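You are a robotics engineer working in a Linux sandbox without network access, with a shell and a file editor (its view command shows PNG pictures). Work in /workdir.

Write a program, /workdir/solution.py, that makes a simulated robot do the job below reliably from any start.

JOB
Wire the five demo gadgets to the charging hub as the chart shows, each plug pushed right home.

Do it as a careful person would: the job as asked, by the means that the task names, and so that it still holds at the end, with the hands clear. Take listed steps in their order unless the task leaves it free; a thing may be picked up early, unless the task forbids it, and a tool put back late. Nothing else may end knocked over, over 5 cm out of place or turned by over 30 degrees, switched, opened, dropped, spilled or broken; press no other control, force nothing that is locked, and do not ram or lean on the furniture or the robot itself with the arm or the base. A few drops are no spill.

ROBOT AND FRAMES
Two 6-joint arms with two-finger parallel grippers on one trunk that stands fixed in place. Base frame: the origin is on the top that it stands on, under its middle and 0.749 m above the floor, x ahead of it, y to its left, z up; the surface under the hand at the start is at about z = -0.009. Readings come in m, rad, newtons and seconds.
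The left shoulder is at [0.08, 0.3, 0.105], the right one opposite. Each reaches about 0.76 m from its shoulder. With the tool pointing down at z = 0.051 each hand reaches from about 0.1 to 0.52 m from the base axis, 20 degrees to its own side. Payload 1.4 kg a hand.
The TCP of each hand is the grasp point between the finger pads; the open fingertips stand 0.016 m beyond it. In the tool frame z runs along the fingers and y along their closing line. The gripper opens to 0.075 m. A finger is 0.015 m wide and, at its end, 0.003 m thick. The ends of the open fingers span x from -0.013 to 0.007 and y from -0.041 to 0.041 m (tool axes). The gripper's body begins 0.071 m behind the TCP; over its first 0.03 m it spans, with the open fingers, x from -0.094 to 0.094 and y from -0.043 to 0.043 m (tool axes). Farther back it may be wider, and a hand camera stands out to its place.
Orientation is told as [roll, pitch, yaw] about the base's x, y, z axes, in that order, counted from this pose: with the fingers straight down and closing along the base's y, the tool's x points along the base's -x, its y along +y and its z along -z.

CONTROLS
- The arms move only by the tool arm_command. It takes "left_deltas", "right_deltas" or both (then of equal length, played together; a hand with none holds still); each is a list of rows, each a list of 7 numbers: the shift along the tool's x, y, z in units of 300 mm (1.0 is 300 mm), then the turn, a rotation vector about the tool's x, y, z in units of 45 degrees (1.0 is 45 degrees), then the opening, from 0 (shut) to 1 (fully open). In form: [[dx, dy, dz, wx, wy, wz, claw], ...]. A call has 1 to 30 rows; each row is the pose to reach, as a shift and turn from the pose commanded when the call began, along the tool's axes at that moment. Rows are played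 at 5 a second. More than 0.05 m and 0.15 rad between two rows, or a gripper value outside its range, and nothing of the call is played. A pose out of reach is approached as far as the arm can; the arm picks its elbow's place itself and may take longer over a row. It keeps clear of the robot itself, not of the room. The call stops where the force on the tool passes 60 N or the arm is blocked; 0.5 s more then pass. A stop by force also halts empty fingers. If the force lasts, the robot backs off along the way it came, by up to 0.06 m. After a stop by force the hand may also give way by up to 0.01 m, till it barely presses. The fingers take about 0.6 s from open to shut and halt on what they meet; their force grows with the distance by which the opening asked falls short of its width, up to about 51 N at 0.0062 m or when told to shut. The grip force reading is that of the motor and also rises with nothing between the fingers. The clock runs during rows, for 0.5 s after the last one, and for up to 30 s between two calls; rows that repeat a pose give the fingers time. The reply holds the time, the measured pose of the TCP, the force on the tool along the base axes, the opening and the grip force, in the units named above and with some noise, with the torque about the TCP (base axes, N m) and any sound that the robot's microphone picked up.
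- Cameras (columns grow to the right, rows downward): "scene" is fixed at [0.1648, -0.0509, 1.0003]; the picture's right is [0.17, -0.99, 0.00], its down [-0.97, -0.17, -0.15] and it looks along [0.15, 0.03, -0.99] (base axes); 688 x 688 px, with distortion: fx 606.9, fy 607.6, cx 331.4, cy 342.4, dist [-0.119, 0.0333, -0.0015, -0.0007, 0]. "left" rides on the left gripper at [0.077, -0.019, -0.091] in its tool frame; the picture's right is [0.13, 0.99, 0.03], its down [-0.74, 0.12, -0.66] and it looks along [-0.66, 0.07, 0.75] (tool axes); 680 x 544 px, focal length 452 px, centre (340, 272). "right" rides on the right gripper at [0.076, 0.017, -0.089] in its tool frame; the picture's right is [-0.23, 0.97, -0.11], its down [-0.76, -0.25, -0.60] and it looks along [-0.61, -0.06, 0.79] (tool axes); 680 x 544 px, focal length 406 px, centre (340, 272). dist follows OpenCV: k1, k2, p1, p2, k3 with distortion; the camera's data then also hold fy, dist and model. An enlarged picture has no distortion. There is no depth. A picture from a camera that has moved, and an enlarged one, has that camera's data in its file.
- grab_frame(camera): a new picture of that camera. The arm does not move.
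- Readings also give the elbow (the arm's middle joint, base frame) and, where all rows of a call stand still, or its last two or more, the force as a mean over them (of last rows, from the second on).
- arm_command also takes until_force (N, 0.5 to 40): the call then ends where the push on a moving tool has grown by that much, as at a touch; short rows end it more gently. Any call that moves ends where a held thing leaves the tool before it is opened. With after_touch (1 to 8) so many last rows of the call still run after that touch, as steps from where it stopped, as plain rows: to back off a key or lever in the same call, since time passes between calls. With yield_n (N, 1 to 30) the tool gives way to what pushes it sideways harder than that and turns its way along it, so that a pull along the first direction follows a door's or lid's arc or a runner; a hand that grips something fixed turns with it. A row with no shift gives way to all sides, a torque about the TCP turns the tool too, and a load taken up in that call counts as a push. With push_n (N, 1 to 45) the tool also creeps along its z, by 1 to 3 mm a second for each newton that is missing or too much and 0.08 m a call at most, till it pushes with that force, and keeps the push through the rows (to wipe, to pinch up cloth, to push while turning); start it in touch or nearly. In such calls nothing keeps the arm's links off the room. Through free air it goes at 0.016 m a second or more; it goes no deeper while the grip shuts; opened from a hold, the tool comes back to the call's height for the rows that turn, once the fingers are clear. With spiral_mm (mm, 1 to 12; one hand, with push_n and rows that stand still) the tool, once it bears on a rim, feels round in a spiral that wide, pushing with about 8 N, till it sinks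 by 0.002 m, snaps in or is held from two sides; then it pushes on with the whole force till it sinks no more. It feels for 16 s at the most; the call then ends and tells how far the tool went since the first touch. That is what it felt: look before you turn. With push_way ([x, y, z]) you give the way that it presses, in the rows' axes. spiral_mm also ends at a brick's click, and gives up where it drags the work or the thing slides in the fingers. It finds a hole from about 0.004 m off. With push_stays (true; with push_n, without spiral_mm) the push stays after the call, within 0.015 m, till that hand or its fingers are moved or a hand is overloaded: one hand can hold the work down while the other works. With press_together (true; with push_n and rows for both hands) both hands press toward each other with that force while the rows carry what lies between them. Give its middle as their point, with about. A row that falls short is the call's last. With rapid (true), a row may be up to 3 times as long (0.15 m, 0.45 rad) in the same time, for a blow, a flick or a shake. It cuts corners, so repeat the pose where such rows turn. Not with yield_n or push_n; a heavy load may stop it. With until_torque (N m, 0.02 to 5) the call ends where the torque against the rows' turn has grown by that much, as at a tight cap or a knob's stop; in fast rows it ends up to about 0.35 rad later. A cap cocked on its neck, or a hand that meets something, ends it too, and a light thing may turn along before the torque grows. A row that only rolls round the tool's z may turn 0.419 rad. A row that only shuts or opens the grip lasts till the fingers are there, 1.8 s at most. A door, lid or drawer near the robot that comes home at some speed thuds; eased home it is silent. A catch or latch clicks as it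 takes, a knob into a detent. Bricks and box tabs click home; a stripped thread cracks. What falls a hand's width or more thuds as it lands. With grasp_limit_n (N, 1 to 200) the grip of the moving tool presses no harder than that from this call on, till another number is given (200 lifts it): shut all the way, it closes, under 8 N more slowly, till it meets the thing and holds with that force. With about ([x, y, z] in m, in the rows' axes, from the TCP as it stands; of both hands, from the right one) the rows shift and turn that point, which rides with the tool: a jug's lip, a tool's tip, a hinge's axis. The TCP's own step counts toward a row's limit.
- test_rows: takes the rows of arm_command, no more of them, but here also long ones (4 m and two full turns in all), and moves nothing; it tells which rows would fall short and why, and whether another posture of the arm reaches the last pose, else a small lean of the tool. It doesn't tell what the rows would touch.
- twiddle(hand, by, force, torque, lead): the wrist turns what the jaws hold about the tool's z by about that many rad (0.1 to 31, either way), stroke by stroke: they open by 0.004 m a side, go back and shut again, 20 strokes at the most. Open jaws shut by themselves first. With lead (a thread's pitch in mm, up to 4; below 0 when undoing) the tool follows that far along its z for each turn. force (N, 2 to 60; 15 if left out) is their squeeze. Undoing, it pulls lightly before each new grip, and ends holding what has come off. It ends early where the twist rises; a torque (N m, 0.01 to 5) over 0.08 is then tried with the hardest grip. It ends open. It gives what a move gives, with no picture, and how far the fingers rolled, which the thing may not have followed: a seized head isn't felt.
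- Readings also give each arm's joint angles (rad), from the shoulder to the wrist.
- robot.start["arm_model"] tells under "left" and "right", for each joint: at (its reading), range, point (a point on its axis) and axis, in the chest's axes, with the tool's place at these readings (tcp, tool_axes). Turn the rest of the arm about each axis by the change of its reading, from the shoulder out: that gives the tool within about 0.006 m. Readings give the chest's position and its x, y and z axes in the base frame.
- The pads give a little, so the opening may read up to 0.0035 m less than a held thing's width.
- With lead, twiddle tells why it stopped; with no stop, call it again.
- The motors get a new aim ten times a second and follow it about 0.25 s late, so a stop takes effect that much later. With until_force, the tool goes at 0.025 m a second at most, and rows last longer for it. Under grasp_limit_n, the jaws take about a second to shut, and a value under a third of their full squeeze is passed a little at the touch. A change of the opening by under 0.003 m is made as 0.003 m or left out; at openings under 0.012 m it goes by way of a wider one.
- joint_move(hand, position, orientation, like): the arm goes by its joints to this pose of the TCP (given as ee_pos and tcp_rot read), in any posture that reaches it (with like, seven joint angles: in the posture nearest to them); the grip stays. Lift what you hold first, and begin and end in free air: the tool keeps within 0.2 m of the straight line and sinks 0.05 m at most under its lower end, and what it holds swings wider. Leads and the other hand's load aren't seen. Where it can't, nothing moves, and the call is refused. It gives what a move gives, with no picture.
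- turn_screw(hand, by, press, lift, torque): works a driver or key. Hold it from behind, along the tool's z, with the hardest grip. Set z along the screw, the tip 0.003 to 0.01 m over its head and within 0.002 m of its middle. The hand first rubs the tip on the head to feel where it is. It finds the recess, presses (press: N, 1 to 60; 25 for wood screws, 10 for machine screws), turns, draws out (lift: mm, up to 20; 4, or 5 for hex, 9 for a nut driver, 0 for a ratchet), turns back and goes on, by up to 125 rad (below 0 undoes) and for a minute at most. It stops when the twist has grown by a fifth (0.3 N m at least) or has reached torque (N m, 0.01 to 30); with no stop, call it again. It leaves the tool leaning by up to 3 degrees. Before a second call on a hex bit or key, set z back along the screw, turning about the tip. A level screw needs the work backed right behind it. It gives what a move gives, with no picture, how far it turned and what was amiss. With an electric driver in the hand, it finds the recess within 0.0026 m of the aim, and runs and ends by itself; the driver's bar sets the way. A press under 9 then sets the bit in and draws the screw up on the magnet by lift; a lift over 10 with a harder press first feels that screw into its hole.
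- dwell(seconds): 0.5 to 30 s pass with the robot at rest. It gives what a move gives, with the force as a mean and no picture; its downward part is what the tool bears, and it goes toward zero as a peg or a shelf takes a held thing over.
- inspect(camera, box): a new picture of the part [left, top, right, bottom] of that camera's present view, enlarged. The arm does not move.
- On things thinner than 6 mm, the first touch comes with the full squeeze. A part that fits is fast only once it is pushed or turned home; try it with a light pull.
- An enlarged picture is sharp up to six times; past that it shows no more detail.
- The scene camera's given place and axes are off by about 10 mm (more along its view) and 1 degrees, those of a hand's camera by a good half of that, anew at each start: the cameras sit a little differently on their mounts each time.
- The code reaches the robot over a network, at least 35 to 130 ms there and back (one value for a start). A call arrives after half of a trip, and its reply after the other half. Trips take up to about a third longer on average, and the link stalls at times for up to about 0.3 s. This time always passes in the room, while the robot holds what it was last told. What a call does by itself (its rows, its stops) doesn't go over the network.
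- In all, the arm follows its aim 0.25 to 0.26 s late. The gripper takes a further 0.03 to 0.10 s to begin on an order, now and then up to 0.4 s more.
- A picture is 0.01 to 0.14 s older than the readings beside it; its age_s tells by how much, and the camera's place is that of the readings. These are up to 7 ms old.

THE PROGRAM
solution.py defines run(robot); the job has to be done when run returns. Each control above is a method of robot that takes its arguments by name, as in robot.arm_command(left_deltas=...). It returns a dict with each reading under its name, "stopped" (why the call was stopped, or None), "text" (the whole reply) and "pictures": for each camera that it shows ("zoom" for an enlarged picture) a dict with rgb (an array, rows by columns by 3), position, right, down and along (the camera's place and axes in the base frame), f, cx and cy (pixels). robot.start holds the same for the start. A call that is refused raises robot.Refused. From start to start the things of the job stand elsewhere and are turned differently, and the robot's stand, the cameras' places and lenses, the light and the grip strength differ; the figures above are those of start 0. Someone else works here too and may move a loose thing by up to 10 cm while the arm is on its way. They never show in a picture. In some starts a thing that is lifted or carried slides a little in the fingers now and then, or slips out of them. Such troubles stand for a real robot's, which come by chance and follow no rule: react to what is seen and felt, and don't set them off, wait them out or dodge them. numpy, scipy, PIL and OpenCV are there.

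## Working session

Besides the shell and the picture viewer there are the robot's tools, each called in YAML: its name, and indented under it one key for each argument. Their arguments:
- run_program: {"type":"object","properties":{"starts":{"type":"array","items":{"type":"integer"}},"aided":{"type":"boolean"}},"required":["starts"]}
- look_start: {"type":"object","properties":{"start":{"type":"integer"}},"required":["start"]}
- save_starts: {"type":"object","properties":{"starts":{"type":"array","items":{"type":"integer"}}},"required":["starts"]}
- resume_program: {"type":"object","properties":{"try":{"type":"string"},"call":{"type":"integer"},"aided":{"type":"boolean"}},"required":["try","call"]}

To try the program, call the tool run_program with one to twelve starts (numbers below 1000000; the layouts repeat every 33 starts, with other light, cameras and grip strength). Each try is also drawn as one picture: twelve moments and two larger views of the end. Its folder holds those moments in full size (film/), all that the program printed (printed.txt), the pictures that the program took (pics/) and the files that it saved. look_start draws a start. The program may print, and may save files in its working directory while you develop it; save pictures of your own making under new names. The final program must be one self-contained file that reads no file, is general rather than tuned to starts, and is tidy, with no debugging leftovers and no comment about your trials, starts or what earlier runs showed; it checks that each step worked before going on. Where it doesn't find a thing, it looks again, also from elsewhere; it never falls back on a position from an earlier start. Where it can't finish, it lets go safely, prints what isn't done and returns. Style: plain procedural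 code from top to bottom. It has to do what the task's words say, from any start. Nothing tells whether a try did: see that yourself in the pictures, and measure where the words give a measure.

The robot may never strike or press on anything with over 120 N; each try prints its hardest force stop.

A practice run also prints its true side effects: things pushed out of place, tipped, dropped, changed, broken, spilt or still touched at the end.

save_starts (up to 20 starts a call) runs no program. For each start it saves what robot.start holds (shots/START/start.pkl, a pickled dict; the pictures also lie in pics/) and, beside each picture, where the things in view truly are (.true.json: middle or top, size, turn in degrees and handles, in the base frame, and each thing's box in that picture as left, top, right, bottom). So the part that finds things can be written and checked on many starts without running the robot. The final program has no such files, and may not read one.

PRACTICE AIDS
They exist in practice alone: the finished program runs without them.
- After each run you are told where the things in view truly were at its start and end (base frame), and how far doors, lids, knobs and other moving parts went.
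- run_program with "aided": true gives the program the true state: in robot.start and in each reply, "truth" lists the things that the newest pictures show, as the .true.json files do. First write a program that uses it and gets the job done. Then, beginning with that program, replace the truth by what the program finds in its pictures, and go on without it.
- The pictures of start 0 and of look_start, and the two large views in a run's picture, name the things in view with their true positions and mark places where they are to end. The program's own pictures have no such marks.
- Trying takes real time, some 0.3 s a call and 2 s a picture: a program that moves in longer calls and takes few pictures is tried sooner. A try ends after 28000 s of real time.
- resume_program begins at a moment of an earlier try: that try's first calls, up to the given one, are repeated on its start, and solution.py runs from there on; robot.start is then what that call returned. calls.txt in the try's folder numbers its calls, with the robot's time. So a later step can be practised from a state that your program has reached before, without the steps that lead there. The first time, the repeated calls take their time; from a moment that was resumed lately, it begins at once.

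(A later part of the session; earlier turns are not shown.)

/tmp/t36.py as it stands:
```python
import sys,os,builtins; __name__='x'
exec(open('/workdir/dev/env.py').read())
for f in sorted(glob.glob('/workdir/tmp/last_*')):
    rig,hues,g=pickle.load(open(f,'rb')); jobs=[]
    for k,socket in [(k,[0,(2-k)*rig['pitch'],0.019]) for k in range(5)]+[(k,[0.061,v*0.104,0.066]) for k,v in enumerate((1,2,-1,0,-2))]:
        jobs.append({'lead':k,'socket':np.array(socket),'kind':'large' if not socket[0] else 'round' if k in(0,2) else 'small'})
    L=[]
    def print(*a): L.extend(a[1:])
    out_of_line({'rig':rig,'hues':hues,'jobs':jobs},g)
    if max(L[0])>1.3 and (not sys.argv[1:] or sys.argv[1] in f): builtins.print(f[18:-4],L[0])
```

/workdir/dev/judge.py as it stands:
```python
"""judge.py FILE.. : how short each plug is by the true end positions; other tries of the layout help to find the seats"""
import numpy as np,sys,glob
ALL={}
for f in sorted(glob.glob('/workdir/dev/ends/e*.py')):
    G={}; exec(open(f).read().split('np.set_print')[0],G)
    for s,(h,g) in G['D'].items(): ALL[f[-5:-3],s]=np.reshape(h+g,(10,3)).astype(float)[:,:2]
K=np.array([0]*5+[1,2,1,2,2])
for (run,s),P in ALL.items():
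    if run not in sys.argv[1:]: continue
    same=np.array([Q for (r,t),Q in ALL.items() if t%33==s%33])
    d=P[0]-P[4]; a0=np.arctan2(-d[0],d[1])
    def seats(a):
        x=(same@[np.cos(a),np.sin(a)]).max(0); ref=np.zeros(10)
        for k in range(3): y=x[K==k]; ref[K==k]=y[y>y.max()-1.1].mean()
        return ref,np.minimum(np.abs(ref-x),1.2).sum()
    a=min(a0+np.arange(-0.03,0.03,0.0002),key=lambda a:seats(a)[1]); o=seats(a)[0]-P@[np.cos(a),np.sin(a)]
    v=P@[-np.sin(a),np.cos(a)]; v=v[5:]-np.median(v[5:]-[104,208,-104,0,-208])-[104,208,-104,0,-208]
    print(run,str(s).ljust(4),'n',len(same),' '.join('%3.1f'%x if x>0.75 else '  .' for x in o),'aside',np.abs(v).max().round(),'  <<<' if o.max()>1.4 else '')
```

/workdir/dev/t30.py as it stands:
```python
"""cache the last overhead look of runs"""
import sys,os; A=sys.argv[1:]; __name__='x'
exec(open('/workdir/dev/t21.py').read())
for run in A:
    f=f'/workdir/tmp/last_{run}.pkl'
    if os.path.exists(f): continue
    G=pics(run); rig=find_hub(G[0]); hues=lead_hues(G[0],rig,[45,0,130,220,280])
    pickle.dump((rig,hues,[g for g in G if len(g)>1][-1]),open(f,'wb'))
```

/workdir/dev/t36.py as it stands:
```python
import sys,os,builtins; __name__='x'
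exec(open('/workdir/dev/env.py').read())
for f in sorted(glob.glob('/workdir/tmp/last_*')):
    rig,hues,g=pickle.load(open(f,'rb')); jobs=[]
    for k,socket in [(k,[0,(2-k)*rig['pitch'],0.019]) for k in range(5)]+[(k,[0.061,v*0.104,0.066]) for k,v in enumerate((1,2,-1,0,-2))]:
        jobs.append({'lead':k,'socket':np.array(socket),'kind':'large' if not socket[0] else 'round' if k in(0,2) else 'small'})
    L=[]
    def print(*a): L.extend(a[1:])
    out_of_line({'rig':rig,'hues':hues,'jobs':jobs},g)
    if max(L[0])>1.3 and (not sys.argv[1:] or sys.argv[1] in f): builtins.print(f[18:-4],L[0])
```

run_program:
  starts: [200,201,202,203,204,205,206,207,208,209,210,211]

```text
start 200: the program ran to its end; ended at 947 s after 766 calls; force stops 0; side effects: none; picture: runs/072_start200/film.png
truly, at the start (base frame, m): yellow lead middle [0.332, -0.041, -0.004]; yellow large plug middle [0.358, 0.099, -0.003], turned 26.0 degrees; yellow round plug middle [0.231, -0.163, -0.002], turned 161.0 degrees; red lead middle [0.148, -0.094, -0.005]; red large plug middle [0.136, 0.062, -0.003], turned 28.0 degrees; red small plug middle [0.173, -0.231, -0.003], turned -117.0 degrees; green lead middle [0.316, -0.108, -0.003]; green large plug middle [0.342, 0.02, -0.003], turned 16.0 degrees; green round plug middle [0.286, -0.259, -0.002], turned -178.0 degrees; blue lead middle [0.349, -0.198, -0.005]; blue large plug middle [0.27, -0.052, -0.003], turned 34.0 degrees; blue small plug middle [0.371, -0.362, -0.003], turned 177.0 degrees; purple lead middle [0.192, -0.019, -0.003]; purple large plug middle [0.292, 0.113, -0.003], turned -43.0 degrees; purple small plug middle [0.17, -0.175, -0.003], turned -166.0 degrees; wiring chart middle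 [0.62, -0.149, 0.206], turned -97.0 degrees
truly, at the end (base frame, m): yellow lead middle [0.368, -0.065, 0.026]; yellow large plug middle [0.378, -0.043, 0.011], turned -95.0 degrees; yellow round plug middle [0.441, -0.027, 0.058], turned -95.0 degrees; red lead middle [0.34, 0.025, 0.021]; red large plug middle [0.374, -0.083, 0.011], turned -96.0 degrees; red small plug middle [0.448, 0.077, 0.059], turned -95.0 degrees; green lead middle [0.328, -0.184, 0.015]; green large plug middle [0.37, -0.124, 0.011], turned -96.0 degrees; green round plug middle [0.422, -0.234, 0.058], turned 122.0 degrees; blue lead middle [0.333, -0.14, 0.023]; blue large plug middle [0.367, -0.165, 0.012], turned -95.0 degrees; blue small plug middle [0.429, -0.13, 0.059], turned -95.0 degrees; purple lead middle [0.302, -0.278, 0.02]; purple large plug middle [0.362, -0.206, 0.012], turned -95.0 degrees; purple small plug middle [0.41, -0.337, 0.058], turned -95.0 degrees; front cover middle [0.26, -0.56, 0.002], turned -96.0 degrees

start 201: the program ran to its end; ended at 868 s after 733 calls; force stops 0; side effects: none; picture: runs/072_start201/film.png
truly, at the start (base frame, m): yellow lead middle [0.303, 0.145, -0.003]; yellow large plug middle [0.36, 0.305, -0.003], turned -9.0 degrees; yellow round plug middle [0.267, -0.013, -0.001], turned -167.0 degrees; red lead middle [0.13, -0.074, -0.005]; red large plug middle [0.133, 0.094, -0.003], turned -5.0 degrees; red small plug middle [0.111, -0.24, -0.003], turned 160.0 degrees; green lead middle [0.289, -0.074, -0.005]; green large plug middle [0.31, 0.096, -0.003], turned -11.0 degrees; green round plug middle [0.28, -0.246, -0.002], turned 178.0 degrees; blue lead middle [0.315, 0.065, -0.005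]; blue large plug middle [0.273, 0.212, -0.002], turned 57.0 degrees; blue small plug middle [0.29, -0.101, -0.003], turned 174.0 degrees; purple lead middle [0.161, 0.011, -0.005]; purple large plug middle [0.156, 0.183, -0.003], turned 2.0 degrees; purple small plug middle [0.166, -0.159, -0.003], turned -179.0 degrees; camera module middle [0.306, -0.405, 0.008], turned -95.0 degrees
truly, at the end (base frame, m): yellow lead middle [0.28, 0.098, 0.018]; yellow large plug middle [0.322, 0.109, 0.013], turned -96.0 degrees; yellow round plug middle [0.387, 0.119, 0.059], turned 7.0 degrees; red lead middle [0.278, 0.153, 0.042]; red large plug middle [0.318, 0.065, 0.013], turned -96.0 degrees; red small plug middle [0.395, 0.223, 0.06], turned -95.0 degrees; green lead middle [0.262, -0.015, 0.018]; green large plug middle [0.314, 0.021, 0.012], turned -93.0 degrees; green round plug middle [0.368, -0.087, 0.058], turned -98.0 degrees; blue lead middle [0.268, 0.004, 0.021]; blue large plug middle [0.31, -0.022, 0.013], turned -96.0 degrees; blue small plug middle [0.376, 0.016, 0.059], turned -95.0 degrees; purple lead middle [0.247, -0.137, 0.021]; purple large plug middle [0.306, -0.066, 0.013], turned -95.0 degrees; purple small plug middle [0.356, -0.191, 0.059], turned -95.0 degrees; chassis middle [0.158, -0.524, 0.004], turned -108.0 degrees

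start 202: the program ran to its end; ended at 806 s after 612 calls; force stops 0; side effects: none; picture: runs/072_start202/film.png
truly, at the start (base frame, m): yellow lead middle [0.37, 0.097, -0.003]; yellow large plug middle [0.392, 0.266, -0.001], turned -7.0 degrees; yellow round plug middle [0.349, -0.075, 0.001], turned 173.0 degrees; red lead middle [0.24, -0.108, -0.003]; red large plug middle [0.265, 0.034, -0.001], turned 45.0 degrees; red small plug middle [0.126, -0.23, -0.001], turned 128.0 degrees; green lead middle [0.316, -0.005, 0.001]; green large plug middle [0.34, 0.134, 0.0], turned 33.0 degrees; green round plug middle [0.295, -0.16, 0.001], turned -149.0 degrees; blue lead middle [0.284, -0.079, -0.002]; blue large plug middle [0.369, 0.069, 0.001], turned -34.0 degrees; blue small plug middle [0.201, -0.228, -0.001], turned 150.0 degrees; purple lead middle [0.159, 0.104, -0.003]; purple large plug middle [0.276, 0.204, -0.001], turned -66.0 degrees; purple small plug middle [0.175, -0.024, -0.001], turned -133.0 degrees; camera module middle [0.318, -0.426, 0.01], turned -101.0 degrees
truly, at the end (base frame, m): yellow lead middle [0.355, 0.049, 0.02]; yellow large plug middle [0.388, 0.076, 0.013], turned -101.0 degrees; yellow round plug middle [0.449, 0.087, 0.062], turned -101.0 degrees; red lead middle [0.356, 0.148, 0.025]; red large plug middle [0.38, 0.037, 0.013], turned -102.0 degrees; red small plug middle [0.47, 0.189, 0.061], turned -101.0 degrees; green lead middle [0.319, -0.048, 0.017]; green large plug middle [0.372, -0.004, 0.014], turned -101.0 degrees; green round plug middle [0.409, -0.117, 0.062], turned -100.0 degrees; blue lead middle [0.322, -0.019, 0.029]; blue large plug middle [0.364, -0.043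, 0.014], turned -102.0 degrees; blue small plug middle [0.43, -0.015, 0.061], turned -101.0 degrees; purple lead middle [0.29, -0.15, 0.024]; purple large plug middle [0.357, -0.083, 0.014], turned -101.0 degrees; purple small plug middle [0.389, -0.219, 0.061], turned -101.0 degrees; chassis middle [0.162, -0.518, 0.006], turned -93.0 degrees

start 203: the program ran to its end; ended at 1338 s after 1110 calls; force stops 0; side effects: none; picture: runs/072_start203/film.png
truly, at the start (base frame, m): yellow lead middle [0.269, -0.057, 0.004]; yellow large plug middle [0.217, 0.079, 0.004], turned 27.0 degrees; yellow round plug middle [0.309, -0.219, 0.003], turned -171.0 degrees; red lead middle [0.16, -0.192, 0.001]; red large plug middle [0.134, -0.04, 0.002], turned -16.0 degrees; red small plug middle [0.255, -0.31, 0.004], turned -125.0 degrees; green lead middle [0.269, -0.146, 0.002]; green large plug middle [0.174, -0.009, 0.002], turned 47.0 degrees; green round plug middle [0.319, -0.309, 0.003], turned -169.0 degrees; blue lead middle [0.247, -0.131, 0.002]; blue large plug middle [0.211, 0.017, 0.002], turned 31.0 degrees; blue small plug middle [0.165, -0.249, 0.002], turned 112.0 degrees; purple lead middle [0.249, -0.083, 0.002]; purple large plug middle [0.303, 0.056, 0.004], turned -60.0 degrees; purple small plug middle [0.226, -0.251, 0.003], turned 173.0 degrees; camera module middle [0.329, -0.499, 0.012], turned -92.0 degrees
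truly, at the end (base frame, m): yellow lead middle [0.274, -0.007, 0.028]; yellow large plug middle [0.314, 0.009, 0.016], turned -92.0 degrees; yellow round plug middle [0.372, 0.029, 0.064], turned -91.0 degrees; red lead middle [0.275, 0.071, 0.038]; red large plug middle [0.312, -0.031, 0.016], turned -93.0 degrees; red small plug middle [0.376, 0.133, 0.063], turned -91.0 degrees; green lead middle [0.262, -0.152, 0.022]; green large plug middle [0.311, -0.073, 0.016], turned -90.0 degrees; green round plug middle [0.367, -0.179, 0.064], turned -91.0 degrees; blue lead middle [0.294, -0.087, 0.03]; blue large plug middle [0.31, -0.114, 0.016], turned -92.0 degrees; blue small plug middle [0.37, -0.074, 0.063], turned -93.0 degrees; purple lead middle [0.262, -0.215, 0.027]; purple large plug middle [0.309, -0.155, 0.017], turned -92.0 degrees; purple small plug middle [0.364, -0.284, 0.063], turned -88.0 degrees; front cover middle [0.205, -0.51, 0.007], turned -114.0 degrees

start 204: the program ran to its end; ended at 814 s after 653 calls; force stops 0; side effects: none; picture: runs/072_start204/film.png
truly, at the start (base frame, m): yellow lead middle [0.25, 0.138, -0.002]; yellow large plug middle [0.335, 0.273, 0.0], turned -56.0 degrees; yellow round plug middle [0.265, -0.02, 0.001], turned -152.0 degrees; red lead middle [0.176, 0.056, 0.001]; red large plug middle [0.224, 0.2, 0.0], turned 13.0 degrees; red small plug middle [0.089, -0.078, 0.0], turned 180.0 degrees; green lead middle [0.348, -0.068, -0.001]; green large plug middle [0.294, 0.08, 0.0], turned 46.0 degrees; green round plug middle [0.328, -0.234, 0.001], turned 167.0 degrees; blue lead middle [0.355, 0.052, -0.002]; blue large plug middle [0.42, 0.208, 0.0], turned -9.0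 degrees; blue small plug middle [0.317, -0.108, 0.0], turned -176.0 degrees; purple lead middle [0.194, -0.016, -0.001]; purple large plug middle [0.265, 0.124, 0.0], turned -56.0 degrees; purple small plug middle [0.215, -0.175, 0.0], turned -164.0 degrees; camera module middle [0.325, -0.418, 0.01], turned -100.0 degrees
truly, at the end (base frame, m): yellow lead middle [0.333, 0.083, 0.038]; yellow large plug middle [0.386, 0.088, 0.015], turned -101.0 degrees; yellow round plug middle [0.45, 0.098, 0.062], turned -101.0 degrees; red lead middle [0.364, 0.161, 0.021]; red large plug middle [0.378, 0.047, 0.014], turned -100.0 degrees; red small plug middle [0.466, 0.2, 0.062], turned -100.0 degrees; green lead middle [0.308, -0.053, 0.02]; green large plug middle [0.371, 0.006, 0.014], turned -101.0 degrees; green round plug middle [0.414, -0.107, 0.061], turned -100.0 degrees; blue lead middle [0.351, 0.031, 0.028]; blue large plug middle [0.364, -0.034, 0.015], turned -101.0 degrees; blue small plug middle [0.429, -0.005, 0.062], turned -99.0 degrees; purple lead middle [0.291, -0.146, 0.026]; purple large plug middle [0.356, -0.075, 0.015], turned -100.0 degrees; purple small plug middle [0.392, -0.209, 0.061], turned -100.0 degrees; chassis middle [0.181, -0.507, 0.006], turned -82.0 degrees

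start 205: the program ran to its end; ended at 1069 s after 923 calls; force stops 0; side effects: none; picture: runs/072_start205/film.png
truly, at the start (base frame, m): yellow lead middle [0.378, 0.114, -0.001]; yellow large plug middle [0.386, 0.276, -0.002], turned 28.0 degrees; yellow round plug middle [0.384, -0.055, 0.0], turned -165.0 degrees; red lead middle [0.169, -0.021, -0.004]; red large plug middle [0.131, 0.144, -0.002], turned 17.0 degrees; red small plug middle [0.232, -0.178, -0.002], turned -160.0 degrees; green lead middle [0.4, -0.062, -0.003]; green large plug middle [0.352, 0.102, -0.002], turned 16.0 degrees; green round plug middle [0.449, -0.229, 0.0], turned -164.0 degrees; blue lead middle [0.319, 0.013, -0.004]; blue large plug middle [0.27, 0.167, -0.002], turned 37.0 degrees; blue small plug middle [0.289, -0.149, -0.002], turned 156.0 degrees; purple lead middle [0.329, 0.001, -0.002]; purple large plug middle [0.223, 0.103, -0.002], turned 85.0 degrees; purple small plug middle [0.337, -0.157, -0.002], turned 157.0 degrees; camera module middle [0.483, -0.424, 0.009], turned -82.0 degrees
truly, at the end (base frame, m): yellow lead middle [0.348, 0.038, 0.021]; yellow large plug middle [0.379, 0.076, 0.013], turned -80.0 degrees; yellow round plug middle [0.434, 0.104, 0.061], turned -81.0 degrees; red lead middle [0.325, 0.129, 0.028]; red large plug middle [0.385, 0.034, 0.013], turned -82.0 degrees; red small plug middle [0.421, 0.207, 0.06], turned -81.0 degrees; green lead middle [0.356, -0.07, 0.012]; green large plug middle [0.391, -0.007, 0.013], turned -84.0 degrees; green round plug middle [0.464, -0.103, 0.061], turned -79.0 degrees; blue lead middle [0.363, -0.062, 0.019]; blue large plug middle [0.397, -0.049, 0.013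], turned -82.0 degrees; blue small plug middle [0.451, 0.001, 0.06], turned 100.0 degrees; purple lead middle [0.366, -0.176, 0.02]; purple large plug middle [0.404, -0.091, 0.014], turned -82.0 degrees; purple small plug middle [0.481, -0.204, 0.06], turned -82.0 degrees; front cover middle [0.364, -0.456, 0.004], turned -84.0 degrees

start 206: the program ran to its end; ended at 803 s after 622 calls; force stops 0; side effects: none; picture: runs/072_start206/film.png
truly, at the start (base frame, m): yellow lead middle [0.244, 0.029, -0.002]; yellow large plug middle [0.261, 0.192, -0.004], turned -11.0 degrees; yellow round plug middle [0.304, -0.109, -0.002], turned -131.0 degrees; red lead middle [0.13, -0.059, -0.006]; red large plug middle [0.076, 0.099, -0.004], turned 6.0 degrees; red small plug middle [0.23, -0.195, -0.004], turned -139.0 degrees; green lead middle [0.364, -0.116, -0.006]; green large plug middle [0.339, 0.047, -0.004], turned 26.0 degrees; green round plug middle [0.432, -0.267, -0.003], turned -142.0 degrees; blue lead middle [0.268, -0.121, -0.006]; blue large plug middle [0.215, 0.039, -0.003], turned 22.0 degrees; blue small plug middle [0.32, -0.28, -0.004], turned -150.0 degrees; purple lead middle [0.165, 0.018, -0.006]; purple large plug middle [0.212, 0.162, -0.004], turned -18.0 degrees; purple small plug middle [0.231, -0.088, -0.004], turned -103.0 degrees; front cover middle [0.41, -0.451, 0.002], turned -67.0 degrees
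truly, at the end (base frame, m): yellow lead middle [0.319, 0.05, 0.012]; yellow large plug middle [0.348, 0.081, 0.011], turned -76.0 degrees; yellow round plug middle [0.404, 0.116, 0.057], turned -76.0 degrees; red lead middle [0.286, 0.124, 0.029]; red large plug middle [0.358, 0.041, 0.011], turned -77.0 degrees; red small plug middle [0.376, 0.216, 0.057], turned -75.0 degrees; green lead middle [0.334, -0.059, 0.014]; green large plug middle [0.368, 0.0, 0.011], turned -77.0 degrees; green round plug middle [0.454, -0.086, 0.057], turned -76.0 degrees; blue lead middle [0.352, -0.068, 0.014]; blue large plug middle [0.378, -0.04, 0.011], turned -76.0 degrees; blue small plug middle [0.425, 0.014, 0.058], turned -76.0 degrees; purple lead middle [0.355, -0.17, 0.022]; purple large plug middle [0.387, -0.081, 0.011], turned -76.0 degrees; purple small plug middle [0.475, -0.187, 0.058], turned -76.0 degrees; chassis middle [0.402, -0.555, 0.003], turned -52.0 degrees

start 207: the program ran to its end; ended at 1056 s after 858 calls; force stops 0; side effects: none; picture: runs/072_start207/film.png
truly, at the start (base frame, m): yellow lead middle [0.342, 0.103, 0.001]; yellow large plug middle [0.406, 0.262, 0.003], turned -22.0 degrees; yellow round plug middle [0.277, -0.056, 0.004], turned 158.0 degrees; red lead middle [0.155, -0.029, 0.001]; red large plug middle [0.196, 0.118, 0.003], turned 32.0 degrees; red small plug middle [0.136, -0.183, 0.003], turned -159.0 degrees; green lead middle [0.365, -0.013, 0.001]; green large plug middle [0.353, 0.158, 0.003], turned 4.0 degrees; green round plug middle [0.376, -0.184, 0.004], turned -176.0 degrees; blue lead middle [0.291, 0.061, 0.001]; blue large plug middle [0.279, 0.202, 0.003], turned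 44.0 degrees; blue small plug middle [0.226, -0.091, 0.003], turned 161.0 degrees; purple lead middle [0.317, 0.177, 0.002]; purple large plug middle [0.266, 0.336, 0.003], turned -3.0 degrees; purple small plug middle [0.343, 0.012, 0.003], turned 175.0 degrees; camera module middle [0.349, -0.361, 0.013], turned -96.0 degrees
truly, at the end (base frame, m): yellow lead middle [0.324, 0.14, 0.029]; yellow large plug middle [0.373, 0.151, 0.018], turned -98.0 degrees; yellow round plug middle [0.438, 0.161, 0.064], turned -95.0 degrees; red lead middle [0.337, 0.216, 0.028]; red large plug middle [0.369, 0.108, 0.018], turned -97.0 degrees; red small plug middle [0.447, 0.265, 0.065], turned -96.0 degrees; green lead middle [0.308, -0.001, 0.021]; green large plug middle [0.364, 0.065, 0.018], turned -96.0 degrees; green round plug middle [0.416, -0.045, 0.064], turned -96.0 degrees; blue lead middle [0.315, 0.023, 0.029]; blue large plug middle [0.359, 0.023, 0.018], turned -97.0 degrees; blue small plug middle [0.425, 0.058, 0.064], turned -96.0 degrees; purple lead middle [0.298, -0.098, 0.023]; purple large plug middle [0.355, -0.02, 0.018], turned -97.0 degrees; purple small plug middle [0.402, -0.148, 0.064], turned -96.0 degrees; chassis middle [0.22, -0.472, 0.009], turned -96.0 degrees

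start 208: the program ran to its end; ended at 881 s after 700 calls; force stops 0; side effects: none; picture: runs/072_start208/film.png
truly, at the start (base frame, m): yellow lead middle [0.343, 0.072, -0.001]; yellow large plug middle [0.354, 0.242, 0.0], turned -4.0 degrees; yellow round plug middle [0.332, -0.098, 0.001], turned 176.0 degrees; red lead middle [0.261, -0.105, 0.001]; red large plug middle [0.153, -0.002, 0.001], turned 86.0 degrees; red small plug middle [0.329, -0.255, 0.001], turned -137.0 degrees; green lead middle [0.345, 0.055, 0.001]; green large plug middle [0.28, 0.21, 0.0], turned 28.0 degrees; green round plug middle [0.363, -0.11, 0.002], turned 171.0 degrees; blue lead middle [0.402, -0.109, -0.001]; blue large plug middle [0.38, 0.051, 0.0], turned -13.0 degrees; blue small plug middle [0.437, -0.272, 0.001], turned 179.0 degrees; purple lead middle [0.227, -0.025, 0.0]; purple large plug middle [0.182, 0.109, 0.003], turned -18.0 degrees; purple small plug middle [0.323, -0.163, 0.001], turned -140.0 degrees; front cover middle [0.4, -0.439, 0.006], turned -107.0 degrees
truly, at the end (base frame, m): yellow lead middle [0.331, 0.079, 0.032]; yellow large plug middle [0.378, 0.1, 0.015], turned -81.0 degrees; yellow round plug middle [0.436, 0.132, 0.062], turned -81.0 degrees; red lead middle [0.325, 0.157, 0.025]; red large plug middle [0.384, 0.06, 0.015], turned -82.0 degrees; red small plug middle [0.416, 0.234, 0.062], turned -81.0 degrees; green lead middle [0.355, -0.045, 0.016]; green large plug middle [0.39, 0.02, 0.015], turned -81.0 degrees; green round plug middle [0.468, -0.073, 0.061], turned -79.0 degrees; blue lead middle [0.37, -0.042, 0.018]; blue large plug middle [0.397, -0.02, 0.015], turned -81.0 degrees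; blue small plug middle [0.448, 0.029, 0.062], turned -80.0 degrees; purple lead middle [0.37, -0.145, 0.024]; purple large plug middle [0.402, -0.061, 0.015], turned -81.0 degrees; purple small plug middle [0.481, -0.176, 0.062], turned -81.0 degrees; front cover middle [0.4, -0.439, 0.006], turned -107.0 degrees

start 209: the program ran to its end; ended at 785 s after 696 calls; force stops 0; side effects: none; picture: runs/072_start209/film.png
truly, at the start (base frame, m): yellow lead middle [0.404, 0.099, 0.002]; yellow large plug middle [0.386, 0.265, 0.004], turned 16.0 degrees; yellow round plug middle [0.374, -0.068, 0.005], turned 162.0 degrees; red lead middle [0.19, 0.022, 0.002]; red large plug middle [0.166, 0.175, 0.004], turned 47.0 degrees; red small plug middle [0.183, -0.143, 0.004], turned -165.0 degrees; green lead middle [0.287, -0.091, 0.002]; green large plug middle [0.313, 0.071, 0.004], turned -34.0 degrees; green round plug middle [0.296, -0.261, 0.005], turned 175.0 degrees; blue lead middle [0.369, 0.028, 0.003]; blue large plug middle [0.462, 0.165, 0.004], turned -51.0 degrees; blue small plug middle [0.344, -0.135, 0.004], turned -177.0 degrees; purple lead middle [0.218, 0.024, 0.004]; purple large plug middle [0.268, 0.161, 0.004], turned -63.0 degrees; purple small plug middle [0.256, -0.136, 0.004], turned -173.0 degrees; camera module middle [0.349, -0.434, 0.014], turned -99.0 degrees
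truly, at the end (base frame, m): yellow lead middle [0.363, 0.073, 0.023]; yellow large plug middle [0.397, 0.075, 0.019], turned -100.0 degrees; yellow round plug middle [0.461, 0.084, 0.066], turned 81.0 degrees; red lead middle [0.36, 0.141, 0.035]; red large plug middle [0.39, 0.033, 0.019], turned -99.0 degrees; red small plug middle [0.476, 0.187, 0.066], turned -99.0 degrees; green lead middle [0.323, -0.07, 0.022]; green large plug middle [0.384, -0.009, 0.019], turned -99.0 degrees; green round plug middle [0.429, -0.122, 0.065], turned -98.0 degrees; blue lead middle [0.365, 0.012, 0.024]; blue large plug middle [0.377, -0.051, 0.019], turned -101.0 degrees; blue small plug middle [0.444, -0.018, 0.065], turned 80.0 degrees; purple lead middle [0.307, -0.163, 0.029]; purple large plug middle [0.371, -0.093, 0.019], turned -99.0 degrees; purple small plug middle [0.411, -0.224, 0.066], turned -99.0 degrees; chassis middle [0.201, -0.534, 0.01], turned -112.0 degrees

start 210: the program ran to its end; ended at 814 s after 670 calls; force stops 0; side effects: none; picture: runs/072_start210/film.png
truly, at the start (base frame, m): yellow lead middle [0.286, 0.136, 0.001]; yellow large plug middle [0.276, 0.306, 0.001], turned -2.0 degrees; yellow round plug middle [0.333, -0.026, 0.006], turned -156.0 degrees; red lead middle [0.341, -0.108, 0.001]; red large plug middle [0.341, 0.063, 0.001], turned 2.0 degrees; red small plug middle [0.345, -0.279, 0.002], turned -177.0 degrees; green lead middle [0.314, 0.046, 0.0]; green large plug middle [0.281, 0.214, 0.003], turned 6.0 degrees; green round plug middle [0.365, -0.116, 0.003], turned -164.0 degrees; blue lead middle [0.257, -0.041, 0.0]; blue large plug middle [0.245, 0.128, 0.001], turned 10.0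 degrees; blue small plug middle [0.273, -0.208, 0.002], turned -163.0 degrees; purple lead middle [0.131, 0.124, 0.0]; purple large plug middle [0.179, 0.284, 0.001], turned -13.0 degrees; purple small plug middle [0.141, -0.038, 0.002], turned -167.0 degrees; camera module middle [0.426, -0.385, 0.012], turned -84.0 degrees
truly, at the end (base frame, m): yellow lead middle [0.309, 0.086, 0.024]; yellow large plug middle [0.34, 0.118, 0.016], turned -84.0 degrees; yellow round plug middle [0.401, 0.144, 0.063], turned -84.0 degrees; red lead middle [0.321, 0.132, 0.054]; red large plug middle [0.344, 0.077, 0.017], turned -86.0 degrees; red small plug middle [0.387, 0.247, 0.063], turned -83.0 degrees; green lead middle [0.331, 0.025, 0.055]; green large plug middle [0.35, 0.034, 0.017], turned -85.0 degrees; green round plug middle [0.424, -0.062, 0.063], turned 112.0 degrees; blue lead middle [0.297, -0.005, 0.037]; blue large plug middle [0.354, -0.008, 0.017], turned -84.0 degrees; blue small plug middle [0.41, 0.04, 0.063], turned -83.0 degrees; purple lead middle [0.317, -0.133, 0.021]; purple large plug middle [0.359, -0.051, 0.016], turned -83.0 degrees; purple small plug middle [0.432, -0.167, 0.063], turned -83.0 degrees; chassis middle [0.317, -0.502, 0.008], turned -78.0 degrees

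start 211: the program ran to its end; ended at 1000 s after 782 calls; force stops 0; side effects: none; picture: runs/072_start211/film.png
truly, at the start (base frame, m): yellow lead middle [0.298, 0.17, 0.002]; yellow large plug middle [0.286, 0.338, 0.002], turned 17.0 degrees; yellow round plug middle [0.299, 0.001, 0.004], turned -154.0 degrees; red lead middle [0.16, -0.03, 0.0]; red large plug middle [0.165, 0.139, 0.002], turned 5.0 degrees; red small plug middle [0.172, -0.196, 0.002], turned -161.0 degrees; green lead middle [0.334, 0.085, 0.001]; green large plug middle [0.296, 0.252, 0.002], turned 13.0 degrees; green round plug middle [0.373, -0.084, 0.004], turned -167.0 degrees; blue lead middle [0.387, -0.088, 0.0]; blue large plug middle [0.359, 0.08, 0.002], turned 6.0 degrees; blue small plug middle [0.428, -0.254, 0.002], turned -164.0 degrees; purple lead middle [0.249, 0.028, 0.0]; purple large plug middle [0.217, 0.184, 0.002], turned -24.0 degrees; purple small plug middle [0.327, -0.122, 0.002], turned -149.0 degrees; front cover middle [0.375, -0.411, 0.008], turned -107.0 degrees
truly, at the end (base frame, m): yellow lead middle [0.309, 0.094, 0.023]; yellow large plug middle [0.356, 0.117, 0.017], turned -77.0 degrees; yellow round plug middle [0.407, 0.151, 0.065], turned -76.0 degrees; red lead middle [0.297, 0.163, 0.036]; red large plug middle [0.366, 0.077, 0.017], turned -77.0 degrees; red small plug middle [0.384, 0.252, 0.064], turned -75.0 degrees; green lead middle [0.339, -0.044, 0.026]; green large plug middle [0.376, 0.037, 0.017], turned -76.0 degrees; green round plug middle [0.457, -0.051, 0.066], turned -75.0 degrees; blue lead middle [0.336, -0.018, 0.037]; blue large plug middle [0.386, -0.003, 0.017], turned -77.0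 degrees; blue small plug middle [0.434, 0.05, 0.064], turned -75.0 degrees; purple lead middle [0.369, -0.141, 0.026]; purple large plug middle [0.396, -0.044, 0.018], turned -76.0 degrees; purple small plug middle [0.483, -0.151, 0.064], turned -76.0 degrees; front cover middle [0.375, -0.411, 0.008], turned -107.0 degrees
```

```bash
cd /workdir && cat > dev/ends/e72.py <<'EOF'
D={200:([378,-43,11,374,-83,11,370,-124,11,367,-165,12,362,-206,12],[441,-27,58,448,77,59,422,-234,58,429,-130,59,410,-337,58]),
201:([322,109,13,318,65,13,314,21,12,310,-22,13,306,-66,13],[387,119,59,395,223,60,368,-87,58,376,16,59,356,-191,59]),
202:([388,76,13,380,37,13,372,-4,14,364,-43,14,357,-83,14],[449,87,62,470,189,61,409,-117,62,430,-15,61,389,-219,61]),
203:([314,9,16,312,-31,16,311,-73,16,310,-114,16,309,-155,17],[372,29,64,376,133,63,367,-179,64,370,-74,63,364,-284,63]),
204:([386,88,15,378,47,14,371,6,14,364,-34,15,356,-75,15],[450,98,62,466,200,62,414,-107,61,429,-5,62,392,-209,61]),
205:([379,76,13,385,34,13,391,-7,13,397,-49,13,404,-91,14],[434,104,61,421,207,60,464,-103,61,451,1,60,481,-204,60]),
206:([348,81,11,358,41,11,368,0,11,378,-40,11,387,-81,11],[404,116,57,376,216,57,454,-86,57,425,14,58,475,-187,58]),
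207:([373,151,18,369,108,18,364,65,18,359,23,18,355,-20,18],[438,161,64,447,265,65,416,-45,64,425,58,64,402,-148,64]),
208:([378,100,15,384,60,15,390,20,15,397,-20,15,402,-61,15],[436,132,62,416,234,62,468,-73,61,448,29,62,481,-176,62]),
209:([397,75,19,390,33,19,384,-9,19,377,-51,19,371,-93,19],[461,84,66,476,187,66,429,-122,65,444,-18,65,411,-224,66]),
210:([340,118,16,344,77,17,350,34,17,354,-8,17,359,-51,16],[401,144,63,387,247,63,424,-62,63,410,40,63,432,-167,63]),
211:([356,117,17,366,77,17,376,37,17,386,-3,17,396,-44,18],[407,151,65,384,252,64,457,-51,66,434,50,64,483,-151,64])}
EOF
python3 dev/judge.py 72; for d in runs/072_*; do echo "== $d: $(cat $d/printed.txt | head -5)"; done; cmp solution.py dev/snap/071/solution_final.txt && echo same
```

```text
72 200  n 2   .   .   .   . 0.9   .   .   .   .   . aside 0.0 
72 201  n 3   .   .   .   .   .   .   .   .   . 1.1 aside 1.0 
72 202  n 3   .   .   .   .   .   .   .   .   .   . aside 0.0 
72 203  n 3   .   .   .   .   . 1.0   .   .   .   . aside 1.0 
72 204  n 3   .   .   .   .   .   .   .   .   .   . aside 1.0 
72 205  n 2   .   .   .   .   .   .   .   .   .   . aside 1.0 
72 206  n 3   .   .   .   . 1.0   .   .   .   .   . aside 1.0 
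72 207  n 3   .   .   .   .   . 0.8   .   .   .   . aside 1.0 
72 208  n 3   .   .   .   . 1.1   .   .   .   .   . aside 1.0 
72 209  n 1   .   .   .   .   .   .   .   .   .   . aside 1.0 
72 210  n 2   . 0.9   .   .   .   .   .   .   .   . aside 1.0 
72 211  n 2   .   .   .   .   .   .   .   .   . 1.1 aside 1.0 
== runs/072_start200: 
== runs/072_start201: 
== runs/072_start202: 
== runs/072_start203: 
== runs/072_start204: 
== runs/072_start205: 
== runs/072_start206: 
== runs/072_start207: 
== runs/072_start208: 
== runs/072_start209: 
== runs/072_start210: 
== runs/072_start211: 
same
```

```bash
cd /workdir && cat dev/t24.py | head -40; timeout 500 python3 dev/t24.py $(ls runs | grep ^072_)
```

```text
"""t24.py RUN.. : how far each plug has moved since it was first seen seated (runs without dumps)"""
import sys; A=sys.argv[1:]; __name__='x'
exec(open('/workdir/dev/t21.py').read())
def seat_ends(world, job, tiles):
    along = np.arange(-80, 40, 0.2)
    area = patch(socket_place(world, job), world["rig"]["heading"], along, np.arange(-60, 61))
    mask = colour_masks(mosaic(tiles, area), [world["hues"][job["lead"]]])[0]
    body = along[(ndimage.grey_opening(mask[:, 45:76], (25, 8)).max(1) > 0.5) & (np.abs(along + 14) < 25)]
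    return body[[0, -1]] if len(body) else np.full(2, np.nan)
for run in A:
    G=pics(run); rig=find_hub(G[0]); hues=lead_hues(G[0],rig,[45,0,130,220,280]); w={'rig':rig,'hues':hues}
    G=[g for g in G[1:] if len(g)>1]; out=[]
    for k,socket in [(k,[0,(2-k)*rig['pitch'],0.019]) for k in range(5)]+[(k,[0.061,v*0.104,0.066]) for k,v in enumerate((1,2,-1,0,-2))]:
        job={'lead':k,'socket':np.array(socket),'kind':'small' if socket[0] else 'large'}
        n=len(G)
        while n>0 and seated_share(w,job,G[n-1])>0.5: n-=1
        if n==len(G): out.append('none %.2f'%seated_share(w,job,G[-1])); continue
        job['seat']=None; d=[1000*drawn_out(w,job,g) for g in G[n:]]; out.append('%.1f'%d[-1]+('(%.1f)'%max(d) if max(d)>max(d[-1],0.7) else ''))
    print(run[:4]+run[9:].ljust(3),*out,flush=True)
072_200 0.0 0.0 0.4 0.0 0.0 0.0 0.0 0.2 0.0 0.0
072_201 0.0 0.0 0.6 0.0 0.0 0.2 0.0 0.2 0.0 0.0
072_202 0.4 0.0 0.0 0.0 0.0 0.2 0.0 0.0 0.0 0.0
072_203 0.0 0.2(0.8) 0.2 0.0 0.0 0.2 0.0 0.2 0.0 0.0
072_204 0.0 0.0 0.0 0.0 0.0 0.0 0.0 0.2 0.0 0.0
072_205 0.0 0.0(1.2) 0.4 0.0 0.0 0.4 0.0 0.2 0.0 0.0
072_206 0.0 0.0 0.0 0.0 0.0 0.0 0.0 0.0 0.0 0.0
072_207 0.0 0.0 0.2 0.0 0.0 0.4 0.0 0.0 0.0 0.0
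072_208 0.0 0.0 0.0 0.2 0.0 0.0 0.0 0.0 0.4 0.0
072_209 0.0 0.0 0.4 0.2 0.0 0.0 0.0 0.2 0.0 0.0
072_210 0.2 0.0(9.0) 0.0 0.4 0.0 0.0 0.0 0.0 0.0 0.0
072_211 0.0 0.0 0.0 0.0 0.0 0.0 0.0 0.0 0.2 0.2
```

```bash
cd /workdir && timeout 550 python3 dev/t30.py $(ls runs | grep ^072_) >/tmp/t30.txt 2>&1; tail -14 /tmp/t30.txt | cut -c1-200; python3 dev/t36.py 072
```

```text
072_start203 [-5.2, -0.2, 0.4, 0.0, 0.2, 0.4, 0.0, 0.0, 0.0, 1.4]
```

View /workdir/runs/072_start210/film.png

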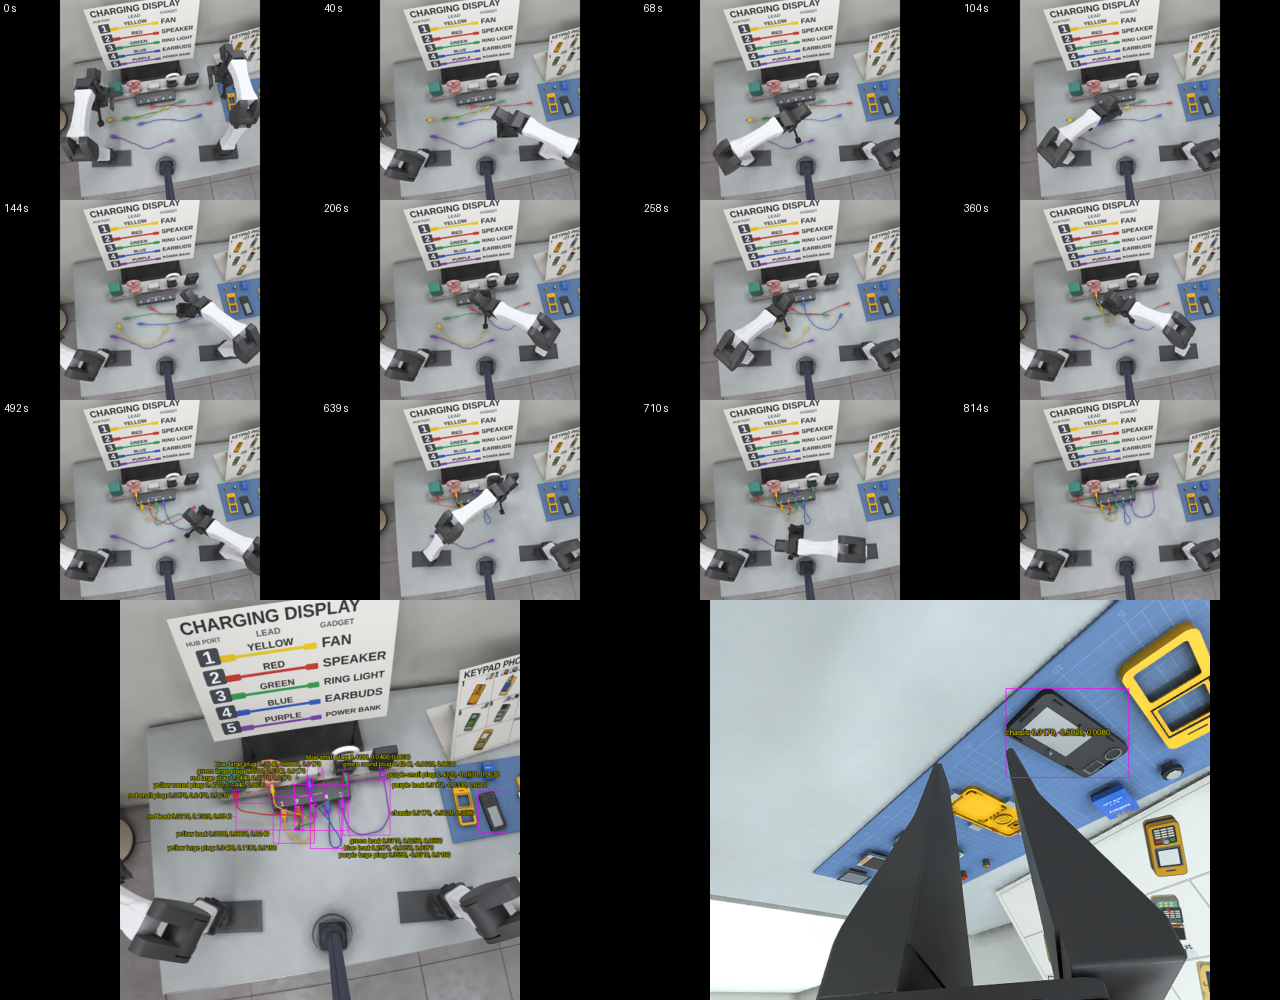

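```bash
cd /workdir && cat dev/t22.py | head -20; cat dev/t28.py | head -20; python3 dev/t28.py 072_start203 072_start210 072_start201 072_start211 && cp /tmp/v.png /tmp/v1.png; python3 dev/t22.py 072_start210 43 19 0 12; cp /tmp/v.png /tmp/v2.png
```

```text
"""t22.py RUN v z u0 : strip of one plug in each overhead look"""
import sys; A=sys.argv[1:]; __name__='x'
exec(open('/workdir/dev/t21.py').read())
run=A[0]; v,z,u0=map(float,A[1:4])
G=pics(run); rig=find_hub(G[0]); ims=[]
for g in G[2:]:
    area=patch(rig['origin']+UP*z/1000,rig['heading'],np.arange(u0+25,u0-55,-0.2),np.arange(v+14,v-14,-0.2)); im=mosaic(g,area)
    if im.max()==0: continue
    im=bgr(im); im[:,0]=255; im[::25,::4]=255; cv2.putText(im,str(g[0]['n']),(3,14),0,0.5,(0,255,255),1); ims.append(im)
ims=ims[-int(A[4]) if A[4:] else 0:]
while len(ims)%10: ims.append(ims[0]*0)
cv2.imwrite('/tmp/v.png',np.vstack([np.hstack(ims[k:k+10]) for k in range(0,len(ims),10)]))
"""t28.py RUN[:n].. : the rig in the last overhead look (or the one at picture n)"""
import sys; A=sys.argv[1:]; __name__='x'
exec(open('/workdir/dev/t21.py').read())
rows=[]; C={}
for a in A:
    run,_,n=a.partition(':')
    if run not in C: G=pics(run); C[run]=G,find_hub(G[0])
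    G,rig=C[run]; g=[g for g in G if len(g)>1 and g[0]['n']<=int(n or 1e9)][-1]
    area=patch(rig['origin']+UP*0.04,rig['heading'],np.arange(85,-75,-0.36),np.arange(240,-240,-0.36)); r=bgr(mosaic(g,area))
    cv2.putText(r,run+' %d'%g[0]['n'],(3,14),0,0.5,(0,255,255),1); rows.append(r)
cv2.imwrite('/tmp/v.png',np.vstack(rows))
```

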